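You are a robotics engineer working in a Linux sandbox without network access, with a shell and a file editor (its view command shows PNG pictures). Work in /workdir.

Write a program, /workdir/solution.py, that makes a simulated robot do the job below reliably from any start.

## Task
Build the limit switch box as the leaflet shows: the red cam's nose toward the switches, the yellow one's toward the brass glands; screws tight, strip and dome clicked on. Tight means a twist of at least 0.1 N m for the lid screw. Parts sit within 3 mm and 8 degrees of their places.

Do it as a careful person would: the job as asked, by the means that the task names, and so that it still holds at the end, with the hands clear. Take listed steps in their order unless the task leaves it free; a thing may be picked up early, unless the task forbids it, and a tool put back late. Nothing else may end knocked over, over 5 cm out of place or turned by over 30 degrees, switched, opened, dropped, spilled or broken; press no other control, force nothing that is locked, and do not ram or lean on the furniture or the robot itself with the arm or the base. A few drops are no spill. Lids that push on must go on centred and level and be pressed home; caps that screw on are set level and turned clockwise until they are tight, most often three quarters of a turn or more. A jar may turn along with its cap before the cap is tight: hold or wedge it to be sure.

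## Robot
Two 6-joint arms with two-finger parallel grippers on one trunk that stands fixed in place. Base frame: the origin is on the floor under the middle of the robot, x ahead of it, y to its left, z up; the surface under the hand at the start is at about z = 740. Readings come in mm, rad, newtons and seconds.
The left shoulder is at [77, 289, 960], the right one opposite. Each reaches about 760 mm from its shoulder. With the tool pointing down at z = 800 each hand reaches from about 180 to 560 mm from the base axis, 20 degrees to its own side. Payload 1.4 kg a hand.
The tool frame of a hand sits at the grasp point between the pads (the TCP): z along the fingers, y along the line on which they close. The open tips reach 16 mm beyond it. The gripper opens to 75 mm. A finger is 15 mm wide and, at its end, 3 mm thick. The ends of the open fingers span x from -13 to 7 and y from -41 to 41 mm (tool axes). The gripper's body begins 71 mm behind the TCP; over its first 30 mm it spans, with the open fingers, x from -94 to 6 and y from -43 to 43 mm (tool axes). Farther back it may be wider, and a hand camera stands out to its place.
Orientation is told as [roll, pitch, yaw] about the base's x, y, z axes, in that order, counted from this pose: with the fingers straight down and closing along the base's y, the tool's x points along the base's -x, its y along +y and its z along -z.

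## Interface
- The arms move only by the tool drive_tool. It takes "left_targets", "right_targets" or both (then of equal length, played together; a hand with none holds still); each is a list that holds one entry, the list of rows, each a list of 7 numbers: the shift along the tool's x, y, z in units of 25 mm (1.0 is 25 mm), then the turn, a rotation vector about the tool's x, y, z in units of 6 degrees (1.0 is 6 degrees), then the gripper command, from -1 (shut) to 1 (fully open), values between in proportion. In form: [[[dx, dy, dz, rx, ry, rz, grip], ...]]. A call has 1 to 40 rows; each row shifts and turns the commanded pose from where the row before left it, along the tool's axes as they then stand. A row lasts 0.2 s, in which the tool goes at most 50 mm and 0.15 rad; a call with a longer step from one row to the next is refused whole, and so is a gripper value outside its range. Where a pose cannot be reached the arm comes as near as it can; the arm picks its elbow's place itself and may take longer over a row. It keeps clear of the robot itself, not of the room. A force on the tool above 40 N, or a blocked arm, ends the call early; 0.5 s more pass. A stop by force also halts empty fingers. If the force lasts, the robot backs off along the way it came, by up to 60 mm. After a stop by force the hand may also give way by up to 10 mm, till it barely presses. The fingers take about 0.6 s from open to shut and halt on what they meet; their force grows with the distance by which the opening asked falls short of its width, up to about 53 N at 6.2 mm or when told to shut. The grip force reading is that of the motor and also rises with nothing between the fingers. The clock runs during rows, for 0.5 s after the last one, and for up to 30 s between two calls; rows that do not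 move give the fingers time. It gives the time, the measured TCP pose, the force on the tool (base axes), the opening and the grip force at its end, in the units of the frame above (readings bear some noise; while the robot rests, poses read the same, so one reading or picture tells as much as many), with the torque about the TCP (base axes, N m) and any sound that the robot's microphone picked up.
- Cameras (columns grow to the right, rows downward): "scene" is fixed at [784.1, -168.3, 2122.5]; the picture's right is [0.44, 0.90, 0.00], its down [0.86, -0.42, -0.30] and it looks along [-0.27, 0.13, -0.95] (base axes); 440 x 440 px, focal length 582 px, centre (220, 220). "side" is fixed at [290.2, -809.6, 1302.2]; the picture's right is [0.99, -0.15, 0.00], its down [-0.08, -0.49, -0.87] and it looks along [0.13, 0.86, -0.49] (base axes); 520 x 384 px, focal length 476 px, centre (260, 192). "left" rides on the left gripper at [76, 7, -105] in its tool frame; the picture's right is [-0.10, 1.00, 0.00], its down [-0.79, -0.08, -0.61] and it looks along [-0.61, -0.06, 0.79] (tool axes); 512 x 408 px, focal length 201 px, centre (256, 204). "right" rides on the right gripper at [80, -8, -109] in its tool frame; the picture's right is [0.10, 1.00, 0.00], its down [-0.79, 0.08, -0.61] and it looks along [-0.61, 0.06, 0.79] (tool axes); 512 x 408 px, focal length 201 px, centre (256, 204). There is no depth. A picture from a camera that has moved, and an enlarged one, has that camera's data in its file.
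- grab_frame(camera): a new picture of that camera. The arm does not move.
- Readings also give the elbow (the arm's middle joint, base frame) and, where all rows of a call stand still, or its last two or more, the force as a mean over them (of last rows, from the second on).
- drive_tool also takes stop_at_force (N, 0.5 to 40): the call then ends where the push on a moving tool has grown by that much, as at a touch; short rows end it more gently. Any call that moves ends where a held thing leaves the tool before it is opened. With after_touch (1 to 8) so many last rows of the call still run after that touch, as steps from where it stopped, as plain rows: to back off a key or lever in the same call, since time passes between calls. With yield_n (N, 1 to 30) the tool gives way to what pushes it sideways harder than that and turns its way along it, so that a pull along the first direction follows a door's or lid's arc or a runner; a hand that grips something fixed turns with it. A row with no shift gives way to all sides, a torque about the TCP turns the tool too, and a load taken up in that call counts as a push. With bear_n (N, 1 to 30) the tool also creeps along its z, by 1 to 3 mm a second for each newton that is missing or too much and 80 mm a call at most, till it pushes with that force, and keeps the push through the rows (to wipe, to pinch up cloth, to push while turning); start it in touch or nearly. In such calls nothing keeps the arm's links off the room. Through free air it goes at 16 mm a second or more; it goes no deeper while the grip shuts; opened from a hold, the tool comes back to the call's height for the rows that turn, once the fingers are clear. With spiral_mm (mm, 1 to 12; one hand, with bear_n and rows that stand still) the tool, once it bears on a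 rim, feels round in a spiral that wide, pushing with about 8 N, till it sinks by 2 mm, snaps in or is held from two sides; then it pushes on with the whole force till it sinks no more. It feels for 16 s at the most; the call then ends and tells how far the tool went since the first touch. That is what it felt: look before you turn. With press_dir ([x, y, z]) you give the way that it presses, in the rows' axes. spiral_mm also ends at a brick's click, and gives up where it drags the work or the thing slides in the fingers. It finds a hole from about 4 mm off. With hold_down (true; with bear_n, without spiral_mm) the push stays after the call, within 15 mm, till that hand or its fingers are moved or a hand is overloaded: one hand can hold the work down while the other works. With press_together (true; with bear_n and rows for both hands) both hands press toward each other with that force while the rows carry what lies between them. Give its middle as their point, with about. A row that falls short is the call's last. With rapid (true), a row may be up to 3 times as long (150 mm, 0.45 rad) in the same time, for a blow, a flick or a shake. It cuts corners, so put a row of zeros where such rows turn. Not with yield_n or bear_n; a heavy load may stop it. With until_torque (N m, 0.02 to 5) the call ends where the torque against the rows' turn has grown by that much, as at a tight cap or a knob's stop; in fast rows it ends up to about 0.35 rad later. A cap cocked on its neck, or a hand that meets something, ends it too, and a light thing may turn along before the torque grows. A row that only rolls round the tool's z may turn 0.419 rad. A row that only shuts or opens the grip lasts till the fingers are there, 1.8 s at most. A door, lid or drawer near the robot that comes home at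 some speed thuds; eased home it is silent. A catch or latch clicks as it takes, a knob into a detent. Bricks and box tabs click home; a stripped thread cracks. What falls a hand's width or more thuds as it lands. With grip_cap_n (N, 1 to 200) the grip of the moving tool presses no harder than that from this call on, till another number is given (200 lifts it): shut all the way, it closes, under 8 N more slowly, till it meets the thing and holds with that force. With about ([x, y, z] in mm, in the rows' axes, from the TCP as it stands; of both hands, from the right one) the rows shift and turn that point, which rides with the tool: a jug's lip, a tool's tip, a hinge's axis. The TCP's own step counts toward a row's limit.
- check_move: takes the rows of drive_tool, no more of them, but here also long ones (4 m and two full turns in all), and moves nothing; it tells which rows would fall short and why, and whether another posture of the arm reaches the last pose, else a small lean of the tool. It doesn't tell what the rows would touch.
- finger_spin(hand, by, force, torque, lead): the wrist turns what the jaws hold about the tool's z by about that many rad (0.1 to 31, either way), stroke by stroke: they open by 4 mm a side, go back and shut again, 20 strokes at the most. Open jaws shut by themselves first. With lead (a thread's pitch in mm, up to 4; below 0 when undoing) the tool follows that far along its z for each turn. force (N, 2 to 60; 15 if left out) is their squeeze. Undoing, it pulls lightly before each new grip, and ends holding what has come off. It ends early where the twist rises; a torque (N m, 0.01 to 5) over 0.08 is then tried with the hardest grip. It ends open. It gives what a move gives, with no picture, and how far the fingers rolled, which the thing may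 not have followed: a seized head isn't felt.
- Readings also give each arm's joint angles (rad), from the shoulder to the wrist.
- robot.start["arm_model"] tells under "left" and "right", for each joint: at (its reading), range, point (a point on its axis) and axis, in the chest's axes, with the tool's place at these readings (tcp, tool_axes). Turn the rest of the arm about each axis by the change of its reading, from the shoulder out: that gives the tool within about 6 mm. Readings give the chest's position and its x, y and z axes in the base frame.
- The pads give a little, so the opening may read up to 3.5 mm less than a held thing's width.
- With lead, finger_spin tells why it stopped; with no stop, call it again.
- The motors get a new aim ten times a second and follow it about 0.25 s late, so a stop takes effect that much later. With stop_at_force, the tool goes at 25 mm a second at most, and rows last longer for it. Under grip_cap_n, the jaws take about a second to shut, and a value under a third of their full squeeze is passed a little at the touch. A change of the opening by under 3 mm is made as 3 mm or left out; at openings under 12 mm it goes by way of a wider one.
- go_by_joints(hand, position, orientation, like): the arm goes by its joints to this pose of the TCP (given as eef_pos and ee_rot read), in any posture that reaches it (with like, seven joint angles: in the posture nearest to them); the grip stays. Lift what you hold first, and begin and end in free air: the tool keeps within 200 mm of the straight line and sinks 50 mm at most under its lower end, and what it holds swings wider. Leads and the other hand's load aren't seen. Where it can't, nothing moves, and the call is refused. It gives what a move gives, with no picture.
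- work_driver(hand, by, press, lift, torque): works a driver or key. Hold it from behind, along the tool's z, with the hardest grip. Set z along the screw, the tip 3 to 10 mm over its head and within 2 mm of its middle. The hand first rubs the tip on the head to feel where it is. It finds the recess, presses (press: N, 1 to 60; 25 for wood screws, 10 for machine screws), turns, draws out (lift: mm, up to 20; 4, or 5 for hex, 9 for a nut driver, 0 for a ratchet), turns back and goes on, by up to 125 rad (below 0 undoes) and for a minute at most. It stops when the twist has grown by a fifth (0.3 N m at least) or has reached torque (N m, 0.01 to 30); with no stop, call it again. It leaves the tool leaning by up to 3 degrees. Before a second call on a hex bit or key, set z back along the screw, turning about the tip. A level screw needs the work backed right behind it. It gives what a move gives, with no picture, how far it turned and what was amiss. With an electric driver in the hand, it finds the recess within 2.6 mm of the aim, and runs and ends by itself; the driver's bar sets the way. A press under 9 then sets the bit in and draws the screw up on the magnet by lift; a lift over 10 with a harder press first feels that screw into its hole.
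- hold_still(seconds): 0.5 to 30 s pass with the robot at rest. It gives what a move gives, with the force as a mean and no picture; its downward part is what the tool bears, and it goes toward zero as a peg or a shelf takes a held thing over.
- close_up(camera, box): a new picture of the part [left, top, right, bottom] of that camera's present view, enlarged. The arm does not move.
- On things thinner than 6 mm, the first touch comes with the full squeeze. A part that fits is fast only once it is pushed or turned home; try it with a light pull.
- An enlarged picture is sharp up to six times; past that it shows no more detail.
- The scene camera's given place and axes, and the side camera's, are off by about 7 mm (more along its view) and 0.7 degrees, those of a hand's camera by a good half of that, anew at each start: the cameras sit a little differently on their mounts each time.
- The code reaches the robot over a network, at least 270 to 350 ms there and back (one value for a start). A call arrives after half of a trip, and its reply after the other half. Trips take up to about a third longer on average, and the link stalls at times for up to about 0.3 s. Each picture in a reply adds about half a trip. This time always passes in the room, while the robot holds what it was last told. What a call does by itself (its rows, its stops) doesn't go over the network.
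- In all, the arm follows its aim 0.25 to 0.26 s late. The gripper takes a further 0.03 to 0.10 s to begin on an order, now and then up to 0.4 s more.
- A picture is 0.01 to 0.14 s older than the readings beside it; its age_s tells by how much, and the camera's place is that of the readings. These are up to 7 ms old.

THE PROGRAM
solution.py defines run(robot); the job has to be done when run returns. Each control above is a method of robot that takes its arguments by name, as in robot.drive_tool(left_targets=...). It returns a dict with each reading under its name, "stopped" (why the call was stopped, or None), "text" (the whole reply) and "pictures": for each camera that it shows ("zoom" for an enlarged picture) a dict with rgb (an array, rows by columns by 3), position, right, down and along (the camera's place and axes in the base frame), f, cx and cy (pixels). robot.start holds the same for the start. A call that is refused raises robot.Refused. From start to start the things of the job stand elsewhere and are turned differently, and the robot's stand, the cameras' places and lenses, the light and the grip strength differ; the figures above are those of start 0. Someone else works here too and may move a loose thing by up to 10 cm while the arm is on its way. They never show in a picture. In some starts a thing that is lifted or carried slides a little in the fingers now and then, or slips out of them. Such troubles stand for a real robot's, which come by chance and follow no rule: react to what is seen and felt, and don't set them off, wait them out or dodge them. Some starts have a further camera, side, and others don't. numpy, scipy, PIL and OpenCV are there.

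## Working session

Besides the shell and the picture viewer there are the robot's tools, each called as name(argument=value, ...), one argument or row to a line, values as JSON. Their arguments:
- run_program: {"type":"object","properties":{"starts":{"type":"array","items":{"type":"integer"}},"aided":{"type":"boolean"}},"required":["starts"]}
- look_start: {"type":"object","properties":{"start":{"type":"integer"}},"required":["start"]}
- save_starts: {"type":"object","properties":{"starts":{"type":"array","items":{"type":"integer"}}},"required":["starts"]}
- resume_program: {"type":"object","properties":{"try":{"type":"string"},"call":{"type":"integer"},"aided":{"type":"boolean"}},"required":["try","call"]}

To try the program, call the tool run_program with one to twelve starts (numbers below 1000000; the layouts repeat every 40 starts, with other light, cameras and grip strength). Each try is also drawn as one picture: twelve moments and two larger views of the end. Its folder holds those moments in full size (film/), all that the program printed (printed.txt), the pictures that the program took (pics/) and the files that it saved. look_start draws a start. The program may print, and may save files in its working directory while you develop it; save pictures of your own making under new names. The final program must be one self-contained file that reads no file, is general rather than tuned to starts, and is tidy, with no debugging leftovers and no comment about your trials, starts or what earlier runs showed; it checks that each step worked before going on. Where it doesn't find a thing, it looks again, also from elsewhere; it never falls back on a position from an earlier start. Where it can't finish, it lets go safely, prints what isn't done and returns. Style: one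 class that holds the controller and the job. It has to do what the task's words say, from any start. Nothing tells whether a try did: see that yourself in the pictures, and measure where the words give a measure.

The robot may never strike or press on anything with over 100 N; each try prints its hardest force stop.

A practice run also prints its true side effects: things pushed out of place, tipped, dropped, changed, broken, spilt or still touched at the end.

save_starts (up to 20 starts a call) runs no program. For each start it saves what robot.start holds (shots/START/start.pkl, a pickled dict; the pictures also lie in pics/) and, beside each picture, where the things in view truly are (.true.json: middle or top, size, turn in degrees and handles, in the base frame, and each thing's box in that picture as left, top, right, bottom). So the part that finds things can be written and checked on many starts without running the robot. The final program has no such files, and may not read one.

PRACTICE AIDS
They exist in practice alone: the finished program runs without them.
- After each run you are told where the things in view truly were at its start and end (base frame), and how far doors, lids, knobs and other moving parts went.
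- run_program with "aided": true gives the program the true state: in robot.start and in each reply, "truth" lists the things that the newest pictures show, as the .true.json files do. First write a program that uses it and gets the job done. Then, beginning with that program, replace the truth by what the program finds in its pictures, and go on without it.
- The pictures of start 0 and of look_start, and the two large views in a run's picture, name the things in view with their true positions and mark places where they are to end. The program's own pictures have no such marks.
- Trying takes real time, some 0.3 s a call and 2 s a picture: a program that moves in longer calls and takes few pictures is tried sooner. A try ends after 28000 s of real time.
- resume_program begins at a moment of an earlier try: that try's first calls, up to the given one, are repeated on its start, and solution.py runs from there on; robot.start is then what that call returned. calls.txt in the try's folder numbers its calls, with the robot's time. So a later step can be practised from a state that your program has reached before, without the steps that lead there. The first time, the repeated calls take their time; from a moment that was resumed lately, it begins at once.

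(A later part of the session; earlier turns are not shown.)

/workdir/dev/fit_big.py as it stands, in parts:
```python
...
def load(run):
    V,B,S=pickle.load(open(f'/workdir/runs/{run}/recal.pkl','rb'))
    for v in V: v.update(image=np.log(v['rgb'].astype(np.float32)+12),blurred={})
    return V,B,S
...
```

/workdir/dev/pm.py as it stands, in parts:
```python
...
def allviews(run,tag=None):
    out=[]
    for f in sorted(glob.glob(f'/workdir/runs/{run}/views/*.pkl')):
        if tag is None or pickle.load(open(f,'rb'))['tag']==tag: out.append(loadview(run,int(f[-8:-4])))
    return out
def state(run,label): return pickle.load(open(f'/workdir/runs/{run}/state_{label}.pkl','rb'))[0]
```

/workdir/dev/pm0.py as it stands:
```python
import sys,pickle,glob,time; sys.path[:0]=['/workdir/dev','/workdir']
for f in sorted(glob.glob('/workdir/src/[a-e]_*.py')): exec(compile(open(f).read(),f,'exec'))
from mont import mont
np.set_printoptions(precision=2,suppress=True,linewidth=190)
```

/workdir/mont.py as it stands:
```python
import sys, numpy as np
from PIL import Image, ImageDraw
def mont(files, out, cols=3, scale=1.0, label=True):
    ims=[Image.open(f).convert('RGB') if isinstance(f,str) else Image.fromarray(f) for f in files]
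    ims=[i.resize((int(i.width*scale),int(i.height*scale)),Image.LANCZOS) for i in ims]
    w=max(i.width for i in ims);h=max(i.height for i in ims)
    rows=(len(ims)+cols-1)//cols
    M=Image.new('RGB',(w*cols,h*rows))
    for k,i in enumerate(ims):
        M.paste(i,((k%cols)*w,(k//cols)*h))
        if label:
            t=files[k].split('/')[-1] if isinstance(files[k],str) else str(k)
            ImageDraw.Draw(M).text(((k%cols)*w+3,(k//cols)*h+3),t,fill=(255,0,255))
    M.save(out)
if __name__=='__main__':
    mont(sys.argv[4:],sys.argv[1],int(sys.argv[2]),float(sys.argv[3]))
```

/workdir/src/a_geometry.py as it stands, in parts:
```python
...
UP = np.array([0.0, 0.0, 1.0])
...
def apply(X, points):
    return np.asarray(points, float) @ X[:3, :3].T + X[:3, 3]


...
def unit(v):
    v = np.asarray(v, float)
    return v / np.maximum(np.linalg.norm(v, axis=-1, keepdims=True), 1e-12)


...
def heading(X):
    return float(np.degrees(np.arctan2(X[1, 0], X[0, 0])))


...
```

```bash
cd /workdir; cat src/g_sight.py src/h_survey.py src/i_plan.py
```

```text
    # ------------------------------------------------------------ looking

    def look(self, hand, point, radius):
        """An enlarged picture of what lies within radius of the point."""
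        lens = dict(self.lens[hand], camera=self.tool(hand) @ self.mount[hand])
        across = swing(UP, point - lens['camera'][:3, 3])
        pixels = project(lens, point + np.c_[ring(radius, n=8), np.zeros(8)] @ across.T)
        frame = np.array(lens['rgb'].shape[1::-1])
        half = frame / 2 * np.clip((np.ptp(pixels, axis=0) / frame).max(), 1 / 6, 1)
        middle = np.clip((pixels.min(0) + pixels.max(0)) / 2, half, frame - half)
        box = [int(round(edge)) for edge in np.r_[middle - half, middle + half]]
        picture = self.robot.close_up(camera=hand, box=box)['pictures']['zoom']
        read = camera_pose(picture) @ inverse(self.stated_mount[hand])
        tool = true_pose(self.arms[hand], read)
        blockers = np.vstack([fingers_at(round(self.width(hand)))['faces'], prism(rect(52, 60, -44), -100, -62)['faces']])
        view = make_view(picture, tool @ self.mount[hand])
        view['tint'][:2] = self.tints[hand]
        return dict(view, blockers=apply(tool, blockers), hand=hand, read=read, tool=tool)

    def vantage(self, hands, point, span, wish, but=()):
        """Takes a hand's camera to where it sees the point from span mm away, and tells which hand.

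        wish gives a cost to rows of viewing directions and motor angles.
        """
        options = []
        for hand in hands:
            arm, count = self.arms[hand], 700
            outward = np.arctan2(*(point - arm['root'])[1::-1])
            pitch, lean, roll, aside, ahead, far = self.dice.uniform(-1, 1, (6, count))
            R = (axis_turns(2, outward) @ axis_turns(1, pitch - 0.2) @ axis_turns(0, 0.7 * lean)
                 @ axis_turns(2, 1.9 * roll) @ DOWN)
            along = (R @ unit(np.c_[-0.2 + 0.06 * ahead, 0.25 * aside, np.ones(count)])[..., None])[..., 0]
            eyes = point - along * span * (1 + 0.15 * far[:, None])
            q, slack = motor_joints(arm, pose(R, eyes - R @ self.mount[hand][:3, 3]))
            cost = wish(along, q) + 0.1 * np.linalg.norm(q - self.joints(hand), axis=1) + 0.4 * (hand in self.parked)
            best = [k for k in np.argsort(cost) if slack[k] > 0.06][:160]
            if best:
                sight = np.linspace(eyes[best], point - 15 * along[best], 16, axis=1)
                sight = np.concatenate([sight, np.broadcast_to(np.linspace(10, 5, 16)[:, None], (len(best), 16, 1))], -1)
                free = (self.room(hand, q[best]) > MARGIN) & (
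                    clearance(sight, [(np.eye(4), TRUNK), *self.obstacles(but)], 0) > 0)
                options += [(cost[k], hand, q[k]) for k in np.array(best)[free]]
        for _, hand, q in sorted(options, key=lambda option: option[0])[:5]:
            if self.travel(hand, q):
                return hand
        return None

    def facing(self, view, but=()):
        """The view with the known things in it as blockers."""
        eye, faces = view['camera'][:3, 3], [view['blockers']]
        middle, corner = rays(view, [np.array(view['rgb'].shape[1::-1]) / 2, (0, 0)])
        for other, thing in self.things.items():
            low, high = bounds(KINDS[thing['kind']]['blocks'])
            toward = apply(thing['X'], (low + high) / 2) - eye
            extent = np.degrees(np.linalg.norm(high - low) / 2 / np.linalg.norm(toward))
            if other not in but and angle(toward, middle) < angle(corner, middle) + extent:
                faces.append(apply(thing['X'], model_of(thing['kind'])['faces']))
        return dict(view, blockers=np.vstack(faces))

    # ------------------------------------------------------------ getting to know the arms

    def measure_fingers(self, hand):
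        """Finds how the camera sits on the hand, from pictures of the open fingers before the table."""
        views, side = [], 1 if hand == 'left' else -1
        for turn in (0.5, -0.1, -0.6):
            self.travel(hand, np.array([side * turn, 0.15, 1.45, 1.45, 0, -side * turn]))
            view = self.look(hand, apply(self.tool(hand), [-10, 0, 0]), 55)
            views.append(dict(moved_view(view, inverse(view['tool'])), blockers=np.zeros((0, 4, 3))))
        fingers, ray = fingers_at(round(self.width(hand))), -unit(self.mount[hand][:3, 3])
        middle = fingers['point'].mean(0)
        guesses = [pose(at=apply(X, middle) - middle) for depth in range(-20, 21, 5)
                   for X in search(fingers, [pose(at=depth * ray)], views[0], 20, 1)]
        X, score, _ = best_fit(fingers, guesses, views, 5, prior=(np.eye(4), firmness(12, 0.33)))
        self.note('fingers', hand, score, gap(np.eye(4), X))
        if score > 0.4:
            self.mount[hand] = inverse(X) @ self.mount[hand]
        return score > 0.4

    def sight_base(self, hand, span, stations):
        """Looks at the base from a posture unlike the earlier ones, and fits the arms' errors anew."""
        def wish(along, q):
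            novelty = np.min([np.linalg.norm((q - earlier) * [2, 2, 2, 1, 1, 0.6], axis=1) for earlier in stations], 0)
            return 4 * np.maximum(along[:, 2] + 0.7, 0) - np.minimum(novelty, 2)

        base, model = self.things['base'], model_of('base')
        middle = apply(base['X'], 50 * UP)
        if not self.vantage([hand], middle, span, wish, ['base']):
            return False
        reach = 110 if len(stations) < 3 else 45
        stations.append(self.joints(hand))
        view = self.facing(self.look(hand, middle, 90 + reach), ['base'])
        guesses = search(model, [base['X'] @ pose(rot_z(turn)) for turn in (-10, 0, 10)], view, reach, 3)
        if not guesses:
            return False
        X = best_fit(model, guesses, [view], 10, 0.8, hops=3)[0]
        view = self.facing(self.look(hand, apply(X, 50 * UP), 95), ['base'])
        half_turn = pose(rot_z(180))
        fits = [best_fit(model, [X @ turn], [view], 4, 0.35, hops=4) for turn in (np.eye(4), half_turn)]
        X, score = max((fits[0][0], fits[0][1]), (fits[1][0] @ half_turn, fits[1][1]), key=lambda fit: fit[1])
        self.note('sight', hand, fits[0][1], fits[1][1], gap(base['X'], X))
        if score < 0.4:
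            return False
        base['lead'] += fits[0][1] - fits[1][1]
        self.sightings.append((hand, view['read'], inverse(view['tool']) @ X))
        base['X'], misses = calibrate(self.arms, self.sightings, base['X'])
        self.note('misses', np.abs(misses).mean(0), np.abs(misses).max(0))
        return True

    def learn_arms(self, span, count, stations):
        for hand in HANDS[::-1]:
            seen = sum(self.sight_base(hand, span, stations[hand]) for _ in range(count))
            if seen < count - 1 and sum(self.sight_base(hand, span, stations[hand]) for _ in range(count)) + seen < count - 1:
                raise LookupError(f'the {hand} camera lost sight of the base')

    # ------------------------------------------------------------ finding the things

    def taken(self, places, margin=0, but=PLATES):
        """Which of the places lie within a known thing."""
        return clearance(np.c_[places, np.full(len(places), margin)][:, None], self.obstacles(but), 0) < 0

    def scan(self, places, span, radius, slope=-1.0):
        """Pictures of the table round each of the places, as cells: view, centre and reach."""
        cells = []
        for place in np.array(places, float):
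            hand = self.vantage(HANDS if abs(place[1]) < 200 else [HANDS[int(place[1] < 0)]], place, span,
                                lambda along, q: 3 * np.abs(along[:, 2] - slope), list(self.things))
            if hand:
                cells.append((self.look(hand, place, radius), place, 0.85 * radius))
        return cells

    def scan_table(self, shift=0):
        rows = [[(x + shift / 2, y + shift, TABLE + 8) for x in (255, 435, 615)[::1 - 2 * (k % 2)]]
                for k, y in enumerate(range(540, -541, -180))]
        return self.scan(sum(rows, []), 370, 125)

    def candidates(self, kind_, cells, tries):
        """Likely poses of a kind of thing in these cells, best first."""
        radius, found = model_of(kind_)['radius'], []
        places = [(heat, place, view) for view, centre, reach in cells for heat, place in leads(kind_, view, centre, reach)]
        for heat, place, view in sorted(places, key=lambda lead: -lead[0]):
            if len(found) < tries and not self.taken([place - 4 * UP], 6)[0] and all(
                    np.linalg.norm(place - earlier) > 0.5 * radius for *_, earlier in found):
                view = self.facing(view)
                if in_sight(view, place[None] + 8 * UP)[0]:
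                    evidence, X = recognise(kind_, view, place, 0.7 * radius)
                    found.append((evidence + heat, X, place))
        found.sort(key=lambda fit: -fit[0])
        self.note('candidates', kind_, [(round(float(e), 2), p[:2].round()) for e, X, p in found[:5]])
        return [X for merit, X, _ in found if merit > 0.3]

    def inspect(self, name):
        """Looks closely at a thing from two sides, and fits its pose. Tells whether it is what it seemed."""
        thing, views, ways = self.things[name], [], []
        kind_, model = thing['kind'], model_of(thing['kind'])
        telling = KINDS[kind_]['telling']

        def wish(along, q):
            cost = 4 * np.abs(along[:, 2] + 0.78)
            if ways:
                return cost + 5 * np.maximum(along @ ways[0] - 0.45, 0)
            return cost + (0 if telling is None else 3 * np.abs(np.abs(along @ thing['X'][:3, :3] @ telling) - 0.7))

        for _ in range(2):
            middle = apply(thing['X'], model['middle'])
            hand = self.vantage(HANDS, middle, 215 + 1.2 * model['radius'], wish, [name])
            if not hand:
                return False
            views.append(self.facing(self.look(hand, middle, 1.2 * model['radius'] + 18), [name]))
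            ways.append(unit(middle - views[-1]['camera'][:3, 3]))
        quality, thing['X'], thing['firm'] = identify(kind_, thing['X'], views)
        self.note('inspect', name, quality, apply(thing['X'], model['middle']), heading(thing['X']), angle(thing['X'][:3, 2], UP))
        middle = apply(thing['X'], model['middle'])
        return quality > KINDS[kind_]['least'] and not self.taken([middle], but=[name, *PLATES])[0]

    def find(self, name, cells):
        """Tries the likely places of a part in these cells. Tells whether it was found."""
        kind_ = STEPS[name]['kind']
        self.things.pop(name, None)
        likely = self.candidates(kind_, cells, 8)
        for X in likely[:3] + likely[:1]:
            self.things[name] = dict(kind=kind_, X=X)
            if self.inspect(name):
                return True
            del self.things[name]
        return False

    def seek(self, name, near=None):
        """Searches anew for a part: round where it was last, then all over the table."""
        self.things.pop(name, None)
        around = [] if near is None else [[(*near[:2], TABLE + 8)], np.c_[ring(130, *near[:2], 5), np.full(5, TABLE + 8)]]
        if not (any(self.find(name, self.scan(places, 370, 150)) for places in around)
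                or any(self.find(name, self.scan_table(shift)) for shift in (0, 70))):
            raise LookupError(f'the {name} was not found')

    def find_large(self, kind_, cells):
        for X in self.candidates(kind_, cells, 4)[:1]:
            quality = max(judge(kind_, X, [view])[0] for view, *_ in cells)
            self.note('large', kind_, quality, X[:3, 3], heading(X))
            if quality > 0.6:
                self.things[kind_] = dict(kind=kind_, X=X, lead=0.0)
                return True
        return False

    def find_flat(self, kind_, cells):
        score, X = sweep(kind_, [view for view, *_ in cells], lambda places: self.taken(places, but=()))
        self.note('flat', kind_, score, X[:3, 3], heading(X))
        if score > 0.25:
            self.things[kind_] = dict(kind=kind_, X=X)
        return score > 0.25

    def survey(self):
        """Learns the errors of cameras and arms, and where everything stands."""
        for hand in HANDS:
            self.park(hand)
        for hand in HANDS:
            if not any(self.measure_fingers(hand) for _ in range(3)):
                raise LookupError(f'the {hand} camera does not show its fingers')
        if not any(self.find_large('base', self.scan([(x, y + shift, 790) for y in (-130, 130)], 400, 240))
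                   for x, shift in ((450, 0), (380, 60), (500, -200), (500, 200))):
            raise LookupError('the base was not found')
        stations = {hand: [PARKED] for hand in HANDS}
        self.learn_arms(380, 4, stations)
        cells = []
        for slope in (-0.6, -0.7, -0.5):
            cells += self.scan([(660, y, 860) for y in (330, 80, -200)], 430, 300, slope)
            if ('driver' in self.things or self.find_large('driver', cells)) & (
                    'leaflet' in self.things or self.find_flat('leaflet', cells)):
                break
        else:
            raise LookupError('the driver or the leaflet was not found')
        self.unseen = LOW_THINGS
        self.learn_arms(260, 3, stations)
        if self.things['base']['lead'] < 0:
            self.things['base']['X'] = self.things['base']['X'] @ pose(rot_z(180))
        cells = self.scan_table()
        for plate in PLATES:
            self.find_flat(plate, cells)
        for name in sorted(STEPS, key=lambda name: -model_of(STEPS[name]['kind'])['radius']):
            self.find(name, cells)

    # ------------------------------------------------------------ planning a grip

    def trouble(self, hand, tools, openings, rises, but):
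        """What it costs to work at each tool pose, coming down from the rises above it: infinite if it cannot be done."""
        room, slack = np.full(len(tools), FAR), np.where(tools[:, 2, 2] < -0.4, 1.0, 0.0)
        for rise in rises:
            left = np.flatnonzero((room > 0.7) & (slack > 0.05))
            q, spare = motor_joints(self.arms[hand], shifted(tools[left], rise * way_out(tools[left])))
            slack[left] = np.minimum(slack[left], spare)
            for opening in set(openings[left]):
                these = (openings[left] == opening) & (spare > 0.05)
                if these.any():
                    gaps = self.room(hand, q[these], hand_balls(opening), but)
                    room[left[these]] = np.minimum(room[left[these]], gaps)
        cost = 1.5 * np.maximum(1 - room / 7, 0) ** 2 + 25 * np.maximum(0.3 - slack, 0) ** 2
        return np.where((room > 0.7) & (slack > 0.05), cost + 2 * (1 + tools[:, 2, 2]), np.inf)

    def pick_costs(self, hand, name, X, index):
        """For these holds of a part at X: the cost of picking it up, and its twin pose that allows this."""
        kind_ = STEPS[name]['kind']
        tools, widths, costs = (column[index] for column in holds(kind_))
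        twins = X @ KINDS[kind_]['twins']
        cost = self.trouble(hand, (twins[:, None] @ tools).reshape(-1, 4, 4), np.tile(np.minimum(widths + 11, WIDE), len(twins)),
                            (0, HOVER, 10, 30), [name]).reshape(len(twins), -1)
        return cost.min(0) + costs, twins[cost.argmin(0)]

    def seat_costs(self, hand, name):
        """For all holds of a part: the cost of bringing it to its seat, and the twin seat that allows this."""
        step, box = STEPS[name], self.things['base']['X']
        tools, widths, _ = holds(step['kind'])
        seats = step['seat'] @ KINDS[step['kind']]['twins']
        at = (box @ seats[:, None] @ tools).reshape(-1, 4, 4)
        level = np.abs(at[:, 2, 1]) < 0.1
        cost = np.full(len(at), np.inf)
        cost[level] = self.trouble(hand, at[level], np.tile(widths + 7, len(seats))[level],
                                   (0, step['clear'] + 30, 8, 20, 40), [name])
        eye_level = at[:, 2, :3] @ unit(self.mount[hand][:3, 3] - 12 * UP)
        cost = (cost + 8 * step['click'] * (1 + at[:, 2, 2]) + 10 * np.maximum(0.65 - eye_level, 0) ** 2).reshape(len(seats), -1)
        return cost.min(0), seats[cost.argmin(0)]

    def settled(self, name):
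        """A part's pose, raised or lowered till it rests on the table or a plate."""
        X = self.things[name]['X']
        points = apply(X, model_of(self.things[name]['kind'])['point'])
        plates = [(self.things[plate]['X'], KINDS[plate]['blocks']) for plate in PLATES if plate in self.things]
        shifts = np.arange(-8, 8, 0.25)
        room = clearance(np.c_[points, np.zeros(len(points))] + shifts[:, None, None] * [0, 0, 1, 0], plates)
        return shifted(X, shifts[np.argmax(room > 0.4)] * UP) if room[0] < 0.4 < room[-1] else X

    def plan(self, name):
        """The best next move of a part: straight to its seat, or to a spot where it can be taken better."""
        X, options = self.settled(name), []
        tools, widths, costs = holds(STEPS[name]['kind'])
        picks = {hand: self.pick_costs(hand, name, X, slice(None)) for hand in HANDS}
        seats = {hand: self.seat_costs(hand, name) for hand in HANDS}

        def option(hand, k, cost, **goal):
            return dict(cost=cost, hand=hand, tool=tools[k], width=widths[k], twin=inverse(X) @ picks[hand][1][k], **goal)

        def cheapest(cost):
            index = np.argsort(cost + self.dice.uniform(0, 1.5, len(cost)))[:60]
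            return index[np.isfinite(cost[index])]

        for hand in HANDS:
            cost = picks[hand][0] + seats[hand][0]
            options.append(option(hand, cost.argmin(), cost.min(), seat=seats[hand][1][cost.argmin()]))
        takes = {hand: cheapest(picks[hand][0]) for hand in HANDS}
        gives = {hand: cheapest(seats[hand][0] + costs) for hand in HANDS}
        for put, lying, cost in self.stopovers(name):
            least = min(option['cost'] for option in options)
            onward = np.inf if least > REGRIP + cost else -1
            for hand, index in gives.items():
                if len(index) and onward > 0:
                    onward = min(onward, (self.pick_costs(hand, name, lying, index)[0] + seats[hand][0][index]).min())
            onward = min(onward, 30 + 10 * (1 - abs(lying[2, :3] @ KINDS[STEPS[name]['kind']]['rests'][0][2])))
            for hand, index in takes.items():
                if len(index) and 0 < onward < least - REGRIP - cost:
                    put_cost, poses = self.pick_costs(hand, name, put, index)
                    total = 0.5 * (picks[hand][0][index] + put_cost) + onward + REGRIP + cost
                    options.append(option(hand, index[total.argmin()], total.min(), put=poses[total.argmin()]))
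        best = min(options, key=lambda option: option['cost'])
        if not np.isfinite(best['cost']):
            raise RuntimeError(f'no grip reaches the {name}')
        return best

    def stopovers(self, name):
        """Poses on free spots at which a part could be let go: each with how it will then lie, and a cost."""
        kind_ = STEPS[name]['kind']
        radius = model_of(kind_)['radius']
        grid = np.array([(x, y, TABLE + 4) for x in range(290, 480, 15) for y in range(-400, 401, 15)], float)
        rims = grid[:, None] + np.c_[ring(radius + 10, n=8), np.zeros(8)]
        on_plate = self.taken(rims.reshape(-1, 3), but=[other for other in self.things if other not in PLATES]).reshape(-1, 8)
        grid[:, 2] = TABLE + 8 * on_plate.all(1)
        rims = np.concatenate([rims[..., :2], np.broadcast_to(grid[:, None, 2:], (len(grid), 8, 1)) + 4], -1)
        free = ~self.taken(rims.reshape(-1, 3), 3, [name]).reshape(-1, 8).any(1) & ~self.taken(grid + 4 * UP, radius + 22, [name, *PLATES])
        merit = np.where(free, self.dice.uniform(0, 20, len(grid)) - 0.3 * np.abs(grid[:, 0] - 360), -np.inf)
        spots = []
        for y in (0, 170, -170, 0, 330, -330):
            best = np.argmax(merit - 0.5 * np.abs(grid[:, 1] - y))
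            if np.isfinite(merit[best]):
                spots.append(grid[best])
            merit[np.linalg.norm(grid - grid[best], axis=1) < 60] = -np.inf
        usual, *others = KINDS[kind_]['rests']
        ways = [(usual, usual, 0)]
        if abs(self.things[name]['X'][2, :3] @ usual[2]) < 0.8:
            ways += [(lean @ usual, usual, 3) for turn in (22, -22) for lean in (rot_x(turn), rot_y(turn))]
        ways += [(rest, rest, 5) for rest in others]
        for (R, rest, cost), spot, turn in itertools.product(ways, spots, range(0, 360, 45)):
            spin = rot_z(turn + self.dice.uniform(0, 45))
            yield *(shifted(resting(kind_, spin @ way, spot), (spot[2] - TABLE + 0.5) * UP) for way in (R, rest)), cost
```

```bash
cd /workdir; cat src/j_handle.py src/k_screw.py dev/tail.py dev/exp3.py dev/fit_driver.py
```

```text
    # ------------------------------------------------------------ picking up and letting go

    def watch(self, hand, name, reach):
        """Takes a new look at a part that lies on the table."""
        thing = self.things[name]
        model = model_of(thing['kind'])
        view = self.facing(self.look(hand, apply(thing['X'], model['middle']), model['radius'] + reach + 4), [name])
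        X, _, firm = track(model, thing['X'], loosened(thing['firm'], 0.2 * reach, 0.1 * reach), view, reach)
        quality = judge(thing['kind'], X, [view])[0]
        self.note('watch', name, quality, np.degrees(np.linalg.norm(gap(thing['X'], X)[3:])), gap(thing['X'], X)[:3])
        if quality < KINDS[thing['kind']]['least'] - 0.12:
            raise RuntimeError(f'the {name} is not where it was')
        thing.update(X=X, firm=firm)

    def pick(self, name, plan):
        hand, thing = plan['hand'], self.things[name]
        thing['X'] = thing['X'] @ plan['twin']

        def above(rise):
            tool = thing['X'] @ plan['tool']
            return shifted(tool, rise * way_out(tool))

        if not self.travel(hand, motor_joints(self.arms[hand], above(HOVER))[0]):
            raise RuntimeError(f'no way to the {name}')
        self.set_grip(hand, plan['width'] + 11)
        self.watch(hand, name, 12)
        for rise in (30, 9):
            self.reach(hand, above(rise), 3)
            self.watch(hand, name, 4)
        self.glide(hand, above(0), 3, calm=7)
        self.set_grip(hand, 0, grip_cap_n=KINDS[thing['kind']]['squeeze'])
        self.note('grip', name, self.width(hand), plan['width'], self.now[f'{hand}_grip_force'], gap(self.tool(hand), above(0))[:3])
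        if not -4.5 < self.width(hand) - plan['width'] < 2:
            raise RuntimeError(f'the fingers missed the {name}')
        self.load = dict(hand=hand, name=name, G=inverse(plan['tool']), taken=inverse(plan['tool']), width=self.width(hand))
        self.glide(hand, shifted(self.tool(hand), 14 * UP), 4)
        self.glide(hand, shifted(self.tool(hand), (HOVER - 10) * UP), 15)
        self.watch_load()

    def watch_load(self):
        """Sees how the part sits in the fingers: as it was taken, or else as it has slid. Returns the view."""
        hand, name = self.load['hand'], self.load['name']
        kind_ = self.things[name]['kind']
        model = model_of(kind_)
        view = self.look(hand, apply(self.things[name]['X'], model['middle']), model['radius'] + 12)
        seen, axes, taken = self.facing(view, [name]), view['tool'][:3, :3], view['tool'] @ self.load['taken']
        held = best_fit(model, [taken], [seen], 2, model['fine'], (taken, firmness([1, 0.5, 1], [1.2, 3, 1.2], axes)), 2)[0]
        slid = track(model, taken, firmness([5, 0.7, 5], [2, 12, 2], axes), seen, 9)[0]
        quality, other = (judge(kind_, X, [seen])[0] for X in (held, slid))
        self.note('load', name, quality, other, gap(self.load['taken'], inverse(view['tool']) @ held) * [1, 1, 1, 57, 57, 57])
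        if other > max(quality + 0.07, KINDS[kind_]['least'] - 0.1):
            self.note('SLID', gap(self.load['taken'], inverse(view['tool']) @ slid) * [1, 1, 1, 57, 57, 57])
            quality, held, self.load['taken'] = other, slid, inverse(view['tool']) @ slid
        if quality > KINDS[kind_]['least'] - 0.2:
            self.load['G'], self.things[name]['X'] = inverse(view['tool']) @ held, held
        return view

    def let_go(self, rise):
        """Opens the fingers a little, and draws them up from the part."""
        hand, self.load = self.load['hand'], None
        self.set_grip(hand, self.width(hand) + 8)
        tool = self.tool(hand)
        self.glide(hand, shifted(tool, 14 * way_out(tool)), 4)
        self.glide(hand, shifted(tool, rise * way_out(tool)), 15)

    def put_down(self, name, put):
        """Sets the part in the hand down at this pose."""
        hand = self.load['hand']
        if not self.travel(hand, motor_joints(self.arms[hand], shifted(put @ inverse(self.load['G']), HOVER * UP))[0]):
            raise RuntimeError(f'no way to put the {name} down')
        self.watch_load()
        tool = put @ inverse(self.load['G'])
        self.reach(hand, shifted(tool, 8 * UP))
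        for height in range(5, -12, -3):
            self.glide(hand, shifted(tool, height * UP), 1, 1.2)
            self.note('lower', height, self.tool(hand)[2, 3] - tool[2, 3], self.now[f'{hand}_ft_force'])
            if self.tool(hand)[2, 3] - tool[2, 3] - height > 3:
                break
        self.glide(hand, shifted(self.tool(hand), -UP))
        self.let_go(HOVER)

    # ------------------------------------------------------------ fitting a part

    def fitted(self):
        return ['base', *(name for name, thing in self.things.items() if 'seat' in thing)]

    def move_box(self, X):
        self.things['base']['X'] = X
        for name in self.fitted()[1:]:
            self.things[name]['X'] = X @ self.things[name]['seat']

    def watch_box(self, hand, reach, *more):
        """Takes a new look at the box as far as it is built."""
        before, names = self.things['base']['X'], self.fitted()
        model = box_model(tuple((self.things[name]['kind'], *self.things[name]['seat'].ravel()) for name in names[1:]))
        views = [self.facing(view, names) for view in (self.look(hand, apply(before, 55 * UP), 92 + reach), *more)]
        prior = before, firmness(0.4 * reach, 0.15 * reach)
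        X, score, H = best_fit(model, [before], views, reach, 0.25, prior, 3 if reach > 4 else 0)
        self.note('box', score, gap(before, X) * [1, 1, 1, 57, 57, 57], np.sqrt(np.diag(np.linalg.inv(H + prior[1])))[:3])
        if score > 0.3:
            self.move_box(X)
        return score > 0.3

    def offset(self, name, seat, reach=3):
        """Looks how far the part in the hand is from its seat: a shift and a turn, in the box's axes."""
        self.watch_box(self.load['hand'], reach, self.watch_load())
        off = gap(seat, inverse(self.things['base']['X']) @ self.things[name]['X'])
        self.note('OFFSET', off * [1, 1, 1, 57, 57, 57], self.now[f"{self.load['hand']}_ft_force"])
        return off

    def over(self, seat, height):
        """The tool's pose at which the part in the hand is this high above its seat."""
        return self.things['base']['X'] @ shifted(seat, height * UP) @ inverse(self.load['G'])

    def engage(self, name, seat, entry):
        """Lines the part up over the mouth of its guides and works it in. Returns its height over the seat."""
        hand = self.load['hand']
        for sway in (1.5, 2.0, 2.6, 2.0, 3.2):
            for _ in range(3):
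                self.reach(hand, self.over(seat, entry + 4), 2)
                off = self.offset(name, seat)
                if np.hypot(*off[:2]) < 0.8 and np.linalg.norm(off[3:]) < np.radians(1.2):
                    break
            self.glide(hand, self.over(seat, max(entry - 5.5, -2)), 0.6, sway)
            height = self.offset(name, seat)[2]
            if height < entry - 1.8:
                return height
        raise RuntimeError(f'the {name} did not find its guides')

    def insert(self, name, seat):
        """Brings the part in the hand over its seat and down its guides."""
        hand, step, jams = self.load['hand'], STEPS[name], 0
        if not self.travel(hand, motor_joints(self.arms[hand], self.over(seat, step['clear'] + 30))[0]):
            raise RuntimeError(f'no way to the seat of the {name}')
        self.offset(name, seat, 8)
        self.reach(hand, self.over(seat, step['clear'] + 10), 3)
        self.offset(name, seat)
        height = self.engage(name, seat, step['entry'])
        while height > 1.2:
            self.glide(hand, self.over(seat, max(height - 18, -3)), 1.6, 1.2 + 0.5 * jams)
            before, height = height, self.offset(name, seat)[2]
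            if height > before - 1:
                if height < (6 if step['click'] else 2.2):
                    break
                jams += 1
                self.glide(hand, self.over(seat, height + 3), 3)
                if jams > 3:
                    raise RuntimeError(f'the {name} did not go down')
        if step['click']:
            self.press_home(name, seat)

    def press(self, hand, force, point):
        """Pushes straight down on the point with this force, and eases off again."""
        q = self.joints(hand)
        wind = wind_up(self.arms[hand], q, -force * UP, cross(point - self.tool(hand)[:3, 3], -force * UP))
        self.drive(hand, q + np.r_[np.linspace(0.1, 1, 10), 1, 1, 1][:, None] * wind)
        heard = self.heard
        self.note('press', force, self.now[f'{hand}_ft_force'], gap(forward(self.arms[hand], q)[0], self.read(hand)) * [1, 1, 1, 57, 57, 57])
        self.drive(hand, self.joints(hand) + np.linspace(0.7, 0.03, 4)[:, None] * wind)
        return heard

    def press_home(self, name, seat):
        hand = self.load['hand']
        for force in (8, 14, 20, 26, 32):
            clicked = 'heard:' in self.press(hand, force, self.things[name]['X'][:3, 3])
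            if self.offset(name, seat)[2] < 1.5 and clicked:
                return
        raise RuntimeError(f'the {name} did not click home')

    # ------------------------------------------------------------ turning a screw

    def on_head(self, name, tilt, headings, rise):
        """Tool poses that pinch the head of a screw which has sunk so far, for these headings about it."""
        R = axis_turns(2, np.radians(headings)) @ rot_y(tilt) @ DOWN
        lowest = shifted(STEPS[name]['seat'], (STEPS[name]['entry'] + rise) * UP)[:3, 3]
        return self.things['base']['X'] @ pose(R, lowest - R @ [-6.5, 0, 16] + 4.2 * axis_turns(2, np.radians(headings))[..., 0])

    def strokes(self, name):
        """The widest stroke that a hand has room for on a screw: its span, the hand, its tilt and its first heading."""
        options, headings = [], np.arange(0, 360, 5)
        for hand, tilt in itertools.product(HANDS, (14, 7, 0, 20)):
            free = np.ones(len(headings), bool)
            for rise in (3, HOVER):
                q, slack = motor_joints(self.arms[hand], self.on_head(name, tilt, headings, rise))
                free &= slack > 0.1
                if free.any():
                    free[free] = self.room(hand, q[free], hand_balls(16.0), [name]) > 1.5
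            spans = np.array([np.argmin(np.r_[np.roll(free[::-1], k + 1), False]) for k in range(len(free))]) * 5 - 5
            span = min(spans.max(), 100)
            options.append((span, hand, tilt, headings[spans.argmax()] - (spans.max() - span) / 2))
        return max(options, key=lambda option: option[0] - 0.5 * abs(option[2] - 10))


# ================================================================ DEV
import pickle, time, os, traceback
np.set_printoptions(precision=2, suppress=True, linewidth=200)
NAMES = {'switch box base': 'base', 'micro switch': 'switch', 'switch spacer': 'spacer', 'terminal strip': 'strip', 'switch box lid': 'lid',
         'lid screw': 'screw', 'beacon drum': 'drum', 'clear dome': 'dome', 'electric cross screwdriver': 'driver', 'red cam': 'red cam',
         'yellow cam': 'yellow cam', 'leaflet': 'leaflet'}
LOG = open('log.txt', 'a')


class Spy:
    def __init__(s, robot):
        s.r, s.start, s.n, s.Refused, s.truth, s.t = robot, robot.start, 0, robot.Refused, {}, 0
        s.keep(robot.start)

    def keep(s, reply):
        if reply.get('truth'):
            s.truth = reply['truth']

    def __getattr__(s, name):
        def call(**k):
            r = getattr(s.r, name)(**k)
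            s.n += 1
            s.keep(r)
            s.t = r.get('time', s.t)
            if name != 'close_up':
                opts = {a: b for a, b in k.items() if not a.endswith('_targets')}
                odd = [l for l in r['text'].split('\n') if not l.startswith(('time', 'left_', 'right_', 'chest', 'truth')) and 'joints allow' not in l]
                if r.get('stopped') or opts or any(odd):
                    print(f'   [{s.n}]', name, opts, r.get('stopped'), ' | '.join(odd)[:300], file=LOG, flush=True)
            return r
        return call


def note(self, *a):
    print(f'[{self.robot.n} {self.robot.t:.0f}s cpu{time.process_time():.0f}]', *[round(float(x), 2) if isinstance(x, (float, np.floating)) else x for x in a], file=LOG, flush=True)


Assembler.note = note
_look = Assembler.look


def look(self, hand, point, radius):
    view = _look(self, hand, point, radius)
    view['n'] = self.robot.n
    os.makedirs('views', exist_ok=True)
    keep = {k: v for k, v in view.items() if k not in ('image', 'blurred', 'rgb')}
    keep.update(jpg=cv2.imencode('.png', view['rgb'], [cv2.IMWRITE_PNG_COMPRESSION, 1])[1], things=self.things, load=self.load, point=point, radius=radius,
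                tag=getattr(self, 'tag', ''), truth=self.robot.truth,
                state={k: v for k, v in self.__dict__.items() if k not in ('robot', 'now', 'lens', 'sightings')})
    pickle.dump(keep, open(f'views/{self.robot.n:04d}.pkl', 'wb'))
    return view


Assembler.look = look


def save_state(self, label):
    state = {k: v for k, v in self.__dict__.items() if k not in ('robot', 'now')}
    pickle.dump((state, self.robot.n), open(f'state_{label}.pkl', 'wb'))
    self.note('STATE', label)


def truth_things(robot):
    out = {}
    for t in robot.start['truth']:
        if t['name'] in NAMES:
            out.setdefault(NAMES[t['name']], []).append(t)
    return out


def restore(robot, path, view=None):
    a = Assembler.__new__(Assembler); a.__dict__.update(pickle.load(open(path, 'rb'))[0]); a.robot, a.now = robot, robot.start
    if not hasattr(a, 'aim'): a.aim = {h: a.read(h) for h in HANDS}
    if view: a.__dict__.update(pickle.load(open(view, 'rb'))['state'])
    return a


def place(a, name):
    a.tag = name
    if name not in a.things: a.seek(name)
    for k in range(3):
        p = a.plan(name); a.note('PLAN', name, p['hand'], p['cost'], 'put' in p, p['width'], angle((p.get('seat', p.get('put')) @ p['tool'])[:3, 2], -UP))
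        a.pick(name, p)
        if 'seat' in p: break
        a.put_down(name, p['put'])
        if not a.inspect(name): a.seek(name, p['put'][:3, 3])
    a.insert(name, p['seat']); a.let_go(STEPS[name]['clear'] + 30)
    a.things[name]['seat'] = p['seat']; a.move_box(a.things['base']['X']); save_state(a, name.replace(' ', '_'))


def twist(a, hand, name):
    r = a.tool(hand)[:3, 3] - a.things[name]['X'][:3, 3]
    return (np.array(a.now[f'{hand}_wrist_torque']) + cross(r / 1000, np.array(a.now[f'{hand}_ft_force'])))[2]


def tighten(a, name):
    span, hand, tilt, first = a.strokes(name); a.note('STROKES', span, hand, tilt, first)
    H = np.linspace(first, first - span, int(span / 8) + 2); mid = H.mean()
    a.travel(hand, motor_joints(a.arms[hand], a.on_head(name, tilt, H[-1], 60))[0]); a.set_grip(hand, 16)
    a.watch_box(hand, 8); a.reach(hand, a.on_head(name, tilt, H[-1], 18)); a.watch_box(hand, 3)
    a.glide(hand, a.on_head(name, tilt, H[-1], 0), 3, calm=7)
    tight = 0; bias = np.array([0, 0, -1.0])
    for k in range(int(11 * 360 / span)):
        q = motor_joints(a.arms[hand], shifted(a.on_head(name, tilt, H, 0), bias))[0]; n = len(q)
        st = a.drive(hand, np.vstack([q[::-1], q]), [16] * n + [0] * n, grip_cap_n=22)
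        t = twist(a, hand, name)
        off = gap(a.on_head(name, tilt, H[-1], 0), a.tool(hand)) * [1, 1, 1, 57, 57, 57]
        v = a.look(hand, apply(a.things[name]['X'], 12 * UP), 20) if k % 3 == 0 or t > 0.1 else None
        a.note('stroke', k, a.width(hand), a.now[f'{hand}_grip_force'], t, a.now[f'{hand}_ft_force'], off)
        if st: break
        bias[:2] = np.clip(bias[:2] - 0.3 * off[:2], -2, 2)
        if k % 6 == 5: a.watch_box(hand, 3)
        tight += t > 0.14
        if tight > 3: break
    a.set_grip(hand, 17); a.glide(hand, shifted(a.tool(hand), 60 * UP)); a.watch_box(hand, 8); save_state(a, 'tight')


def run(robot):
    robot = Spy(robot); a = restore(robot, '/workdir/runs/020_start17/state_first_screw.pkl')
    a.things['lid']['seat'][2, 3] = 48; a.things['first screw']['seat'][2, 3] = 44
    try:
        tighten(a, 'first screw')
    except Exception:
        a.note(traceback.format_exc()); print('FAILED')
from pm import *
def build(P):
    w,c,e=P['w'],P['c'],P['e']
    return [loft((rect(w-e,w-e,corner=c-e*.5),P['z0']),(rect(w,w,corner=c),P['z0']+P['g']),(rect(w,w,corner=c),220-P['g']),(rect(w-e,w-e,corner=c-e*.5),220),colour='orange'),
      turned((P['s'],64),(P['s'],86),(P['n0'],86),(P['n1'],P['nz']),(P['n1'],P['z0'])),
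      prism(rect(P['bl'],P['bw'],P['bx']),P['b0'],P['b1']),
      *[mark(rect(P['pw'],P['ph'],0,P['pz']),w+.2,'black',at=pose(rot_z(t)@rot_x(90))) for t in(0,180)]]
def stand(P): return [prism(rect(P['a'],P['b']),0,P['h']),mark(ring(P['r'],P['x'],P['y']),P['h'],weight=5.)]
R='026_start17'; V=allviews(R); items=[]; si=[]
P=dict(w=21,c=6,e=3,g=3,z0=114,s=3.3,n0=7,n1=14,nz=94,bl=30,bw=4,bx=5,b0=97,b1=107,pw=12,ph=30,pz=160)
S=dict(a=35,b=53,h=69.5,r=4.6,x=0,y=0)
M=shape(build(P),1.5); MS=shape(stand(S),2)
for k in range(0,len(V),3):
    X=V[k]['things']['driver']['X']; X=X@pose(rot_z(180*(X[0,0]>0)))
    both=shape([placed(b,pose(at=6*UP)) for b in build(P)]+stand(S),2)
    X,sc,_=best_fit(both,[X]+search(both,[X],V[k],25,2),[V[k]],8,.5); print(sc)
    items.append([X@pose(at=6*UP),V[k:k+3]]); si.append([X,[dict(v,blockers=np.vstack([v['blockers'],apply(items[-1][0],M['faces'])])) for v in V[k:k+2]]])
P=refine(build,P,[k for k in P if k!='w'],.7,items,widths=(2,1.5,1,.7,.5,.35,.25,.2))
S=refine(stand,S,['a','b','r','x','y'],1,si,widths=(2,1.5,1,.7,.5,.35,.25))
for a,b in zip(items,si): print(gap(np.eye(4),inverse(b[0])@a[0])*[1,1,1,57,57,57])
M=shape(build(P),1.2)
mont([draw([M,shape(stand(S),1.5)],[items[k][0],si[k][0]],items[k][1][j],1.5) for k,j in((1,0),(2,1),(3,2),(4,1))],'/tmp/v.png',2,1)
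```

```bash
cd /workdir/dev; export OMP_NUM_THREADS=1 OPENBLAS_NUM_THREADS=1; cat >> fit_driver.py <<'E'
def scale(items, z):
    E=np.array([it[1][0]['camera'][:3,3] for it in items]); Pk=np.array([apply(it[0],z*UP) for it in items])
    r=least_squares(lambda v:(E+v[3]*(Pk-E)-v[:3]).ravel(),np.r_[Pk.mean(0),1]); print('scale',r.x,r.x[3],np.abs(r.fun).max(), unit(Pk-E))
scale(items,150); scale(si,50)
E
python3 fit_driver.py; cat pm.py; cat exp6.py; python3 - <<'E'
import json,glob
for f in glob.glob('/workdir/shots/17/pics/*scene*.true.json'):
    d=json.load(open(f))
    for t in (d if isinstance(d,list) else d.get('things',d)):
        if 'driver' in str(t.get('name','')) or 'stand' in str(t.get('name','')) or 'base' in t.get('name',''): print(t)
    print([t['name'] for t in (d if isinstance(d,list) else d.get('things',d))])
E
```

```text
0.7322665396652134
0.6260081222790024
0.6515667180952851
0.5831307024159638
0.5858756846418434
0.6810658235339984
{'w': 21.0, 'c': 5.85, 'e': 2.64, 'g': 0.84, 'z0': 113.05, 's': 3.33, 'n0': 7.14, 'n1': 14.54, 'nz': 93.89, 'bl': 25.79, 'bw': 4.05, 'bx': 5.04, 'b0': 98.31, 'b1': 106.59, 'pw': 12.97, 'ph': 32.1, 'pz': 158.43}
{'a': 34.66, 'b': 52.26, 'h': 69.5, 'r': 5.41, 'x': 0.05, 'y': -0.03}
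[-4.35 -0.25  4.69 -0.08  1.23  0.3 ]
[-1.62 -2.18  4.55 -0.08  0.25  0.08]
[-0.26 -4.43  4.42 -0.66  0.54  0.31]
[-2.03  1.68  4.47  0.02  0.39  0.1 ]
[-1.49  3.9   4.26  0.2   0.49  0.07]
[-2.83 -1.04  2.23 -0.13  0.53 -0.08]
scale [555.21 161.24 893.7    1.  ] 0.9991649258119955 4.566403658561711 [[ 1.   -0.02 -0.09]
 [ 0.73  0.68 -0.11]
 [ 0.07  0.99 -0.1 ]
 [ 0.75 -0.65 -0.16]
 [ 0.33 -0.94 -0.08]
 [ 0.73  0.21 -0.65]]
scale [556.07 161.88 787.78   1.01] 1.011801444663296 4.631157578029956 [[ 0.9  -0.01 -0.43]
 [ 0.65  0.6  -0.47]
 [ 0.07  0.88 -0.46]
 [ 0.63 -0.55 -0.55]
 [ 0.3  -0.84 -0.44]
 [ 0.55  0.16 -0.82]]
# parametric model fitting (offline)
from pm0 import *
import pickle
from mont import mont
def camof(p): return pose(np.array([p['right'],p['down'],p['along']]).T,p['position'])
def ortho(X):
    u,s,v=np.linalg.svd(X[:3,:3]); return pose(u@v,X[:3,3])
def draw(model,X,v,s=2,crop=None):
    im=cv2.resize(v['rgb'],None,fx=s,fy=s,interpolation=cv2.INTER_CUBIC)
    for m,x in (zip(model,X) if isinstance(model,list) else [(model,X)]):
        i=visible_edges(m,x,v,100000)[0]
        for u in project(v,apply(x,m['point'][i])):
            cv2.circle(im,(int(((u[0]+.5)*s-.5)*16),int(((u[1]+.5)*s-.5)*16)),12,(255,0,255) ,-1,cv2.LINE_AA,4)
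    return im
def refine(build,P,free,spacing,items,widths=(1.5,1,.7,.5,.35,.25,.2,.15),prior=1.0,verbose=True):
    """items: list of [X, [views]] ; each with its own free pose"""
    P=dict(P); P0=dict(P); n=len(free)
    for w in widths:
        M=shape(build(P),spacing); D=[]
        for k in free:
            Q=dict(P); Q[k]+=0.01; D.append((shape(build(Q),spacing,M['layout'])['point']-M['point'])/0.01)
        D=np.array(D)
        for rep in range(2):
            A=np.eye(n)*prior; b=prior*np.array([P0[k]-P[k] for k in free]); back=[]
            M=shape(build(P),spacing,M['layout'])
            for it in items:
                X=it[0]; H=np.zeros((6+n,6+n)); g=np.zeros(6+n)
                for v in it[1]:
                    m=match_edges(M,X,v,2.5*w,3000)
                    if not m: continue
                    pts=apply(X,M['point'][m['index']]); e,t,sl,q=edge_errors(m,pts,w)
                    J=np.c_[sl,cross(pts-X[:3,3],sl),np.einsum('kij,ij->ik',D[:,m['index']],sl@X[:3,:3])]
                    H+=(J.T*t)@J; g+=(J.T*t)@e
                if len(it)>2: H[:6,:6]+=it[2][1]; g[:6]+=it[2][1]@gap(X,it[2][0])
                Hi=np.linalg.inv(H[:6,:6]+np.diag([1,1,1,300,300,300])*.02/w**2)
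                A+=H[6:,6:]-H[6:,:6]@Hi@H[:6,6:]; b+=g[6:]-H[6:,:6]@Hi@g[:6]; back.append((Hi,H[:6,6:],g[:6]))
            d=np.linalg.solve(A,b)
            for k,x in zip(free,d): P[k]+=x
            for it,(Hi,B,g) in zip(items,back): it[0]=nudged(it[0],Hi@(g-B@d))
    if verbose: print({k:round(float(v),2) for k,v in P.items()})
    return P
def section(items,curve,ur,vr,ts,M=None,s=12,name=''):
    """edge evidence in the (u,v) section; curve(u,v,t)->xyz in the object's frame"""
    u=np.arange(ur[0]*s,ur[1]*s)/s; v=np.arange(vr[1]*s,vr[0]*s,-1)/s
    U,V=np.meshgrid(u[::2],v[::2]); acc=np.zeros(U.shape); cnt=np.zeros(U.shape)+1e-3
    for it in items:
        X=it[0]
        for w in it[1]:
            g=cv2.GaussianBlur(w['image'].mean(2),(0,0),.6); gx=cv2.Sobel(g,cv2.CV_32F,1,0)/8; gy=cv2.Sobel(g,cv2.CV_32F,0,1)/8
            tot=0; n=0
            for t in ts:
                p=project(w,apply(X,np.stack(curve(U,V,t+0*U),-1))); q=project(w,apply(X,np.stack(curve(U,V,t+.01+0*U),-1)))
                d=unit(q-p); m=p.astype(np.float32); ok=in_frame(w,p,2)
                tot=tot+ok*(cv2.remap(gx,m,None,1)*-d[...,1]+cv2.remap(gy,m,None,1)*d[...,0]); n=n+ok
            a=np.abs(tot)/np.maximum(n,1); acc+=a/(a+.03)*(n>0); cnt+=n>0
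    a=acc/cnt; a=(a-a.min())/(a.max()-a.min()); im=cv2.resize((a**1.5*255).astype(np.uint8),(len(u),len(v)),interpolation=cv2.INTER_CUBIC); im=np.dstack([im]*3); o=im.copy()
    for g in range(int(np.ceil(ur[0]/2))*2,int(ur[1]),2):
        c=int((g-ur[0])*s); cv2.line(o,(c,0),(c,len(v)),(0,120,255),1)
        if g%4==0:
            for z in(im,o): cv2.putText(z,str(g),(c+1,len(v)-3),0,.35,(255,255,0))
    for g in range(int(np.ceil(vr[0]/2))*2,int(vr[1]),2):
        r=int((vr[1]-g)*s); cv2.line(o,(0,r),(len(u),r),(0,120,255),1)
        if g%4==0:
            for z in(im,o): cv2.putText(z,str(g),(0,r-1),0,.35,(255,255,0))
    im=cv2.addWeighted(im,.75,o,.25,0); cv2.putText(im,name,(40,12),0,.45,(0,255,0)); return im
def loaditems():
    D=pickle.load(open('/workdir/dev/kin.pkl','rb')); items=[]; cache={}
    for x in D:
        if x['run'] not in cache: cache={x['run']:pickle.load(open(f"/workdir/runs/{x['run']}/shots.pkl",'rb'))[0]}
        p=cache[x['run']][x['n']]; v=make_view(p,x['C']); v['x']=x; items.append([x['X'],[v]])
    return items
def loadview(run,n):
    k=pickle.load(open(f'/workdir/runs/{run}/views/{n:04d}.pkl','rb')); rgb=cv2.imdecode(k.pop('jpg'),1)
    return dict(k,rgb=rgb,image=np.log(rgb.astype(np.float32)+12),blurred={})
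def allviews(run,tag=None):
    out=[]
    for f in sorted(glob.glob(f'/workdir/runs/{run}/views/*.pkl')):
        if tag is None or pickle.load(open(f,'rb'))['tag']==tag: out.append(loadview(run,int(f[-8:-4])))
    return out
def state(run,label): return pickle.load(open(f'/workdir/runs/{run}/state_{label}.pkl','rb'))[0]


def run(robot):
    robot = Spy(robot); a = restore(robot, '/workdir/runs/020_start17/state_first_screw.pkl')
    try:
        for way in ((1, 0, -.3), (1, 1, -.4), (0.1, 1, -.3), (1, -1, -.4), (0.1, -1, -.3), (1, 0.3, -1.2)):
            p = apply(a.things['driver']['X'], 115 * UP)
            h = a.vantage(HANDS, p, 250, lambda along, q: 5 * np.linalg.norm(along - unit(way), axis=1), list(a.things))
            if h:
                a.look(h, p, 135); a.look(h, p - 20 * UP, 50); v = a.look(h, p + 70 * UP, 60); a.note('side', h, unit(p - v['camera'][:3, 3]))
    except Exception:
        a.note(traceback.format_exc()); print('FAILED')
{'name': 'switch box base', 'centre': [361.0, -59.0, 796.0], 'size': [175.0, 93.0, 113.0], 'yaw': -90.0, 'tilt': 0, 'foot_top_z': [740.0, 853.0], 'box': [188, 192, 245, 264]}
{'name': 'electric cross screwdriver', 'centre': [535.0, 163.0, 899.0], 'size': [42.0, 42.0, 134.0], 'yaw': -91.0, 'tilt': 0, 'foot_top_z': [832.0, 966.0], 'box': [323, 144, 357, 181]}
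{'name': 'electric cross screwdriver shaft', 'centre': [536.0, 163.0, 795.0], 'moves': 'turns', 'axis': [-0.01, 0.0, 1.0], 'pivot': [536.0, 163.0, 746.0], 'now': 0.0, 'shut_open': [0.0, 360.0]}
['switch box base', 'micro switch', 'micro switch', 'switch spacer', 'red cam', 'yellow cam', 'switch box lid', 'beacon drum', 'terminal strip', 'lid screw', 'lid screw', 'clear dome', 'electric cross screwdriver', 'way bar (green end pushed in: it drives in; red: o', 'electric cross screwdriver shaft', 'leaflet']
```

```bash
cd /workdir/dev; export OMP_NUM_THREADS=1 OPENBLAS_NUM_THREADS=1; python3 - <<'E'
from pm import *
s=state('020_start17','first_screw'); 
for k,t in s['things'].items(): print(k,t['X'][:3,3].round(1),round(heading(t['X'])))
print(s['arms']['left']['errors'].round(2)); print(s['arms']['right']['errors'].round(2))
V=allviews('026_start17')
mont([cv2.resize(V[k]['rgb'],None,fx=1.5,fy=1.5,interpolation=cv2.INTER_CUBIC) for k in (7,8,1,17)],'/tmp/v.png',2,1)
E
```

```text
base [380.5 -61.4 739. ] -91
driver [554.4 166.5 736.6] -2
leaflet [647.1 -85.1 735.5] -14
rib plate [403.8 172.2 736.8] -2
tube plate [ 441.1 -341.4  736.1] -2
lid [380.5 -61.8 786. ] -91
dome [ 258.2 -369.3  739.7] 15
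strip [380.1 -96.7 778.5] -91
drum [ 539.3 -149.3  738.8] 32
lower switch [381.  -26.7 779.3] -91
upper switch [381.  -26.8 795.3] -91
red cam [380.5 -61.7 779. ] 89
yellow cam [380.6 -62.  811. ] 179
spacer [381.  -26.8 795.3] 89
first screw [ 379.6 -139.7  783.3] 104
[[-0.2  -0.28 -0.31 -4.04  0.4  -1.51]
 [-0.    0.06  0.06  0.21 -0.19  0.35]]
[[-1.07 -0.51  0.01 -3.14  0.39 -0.38]
 [ 0.    0.02  0.05  0.6   0.05  0.27]]
```

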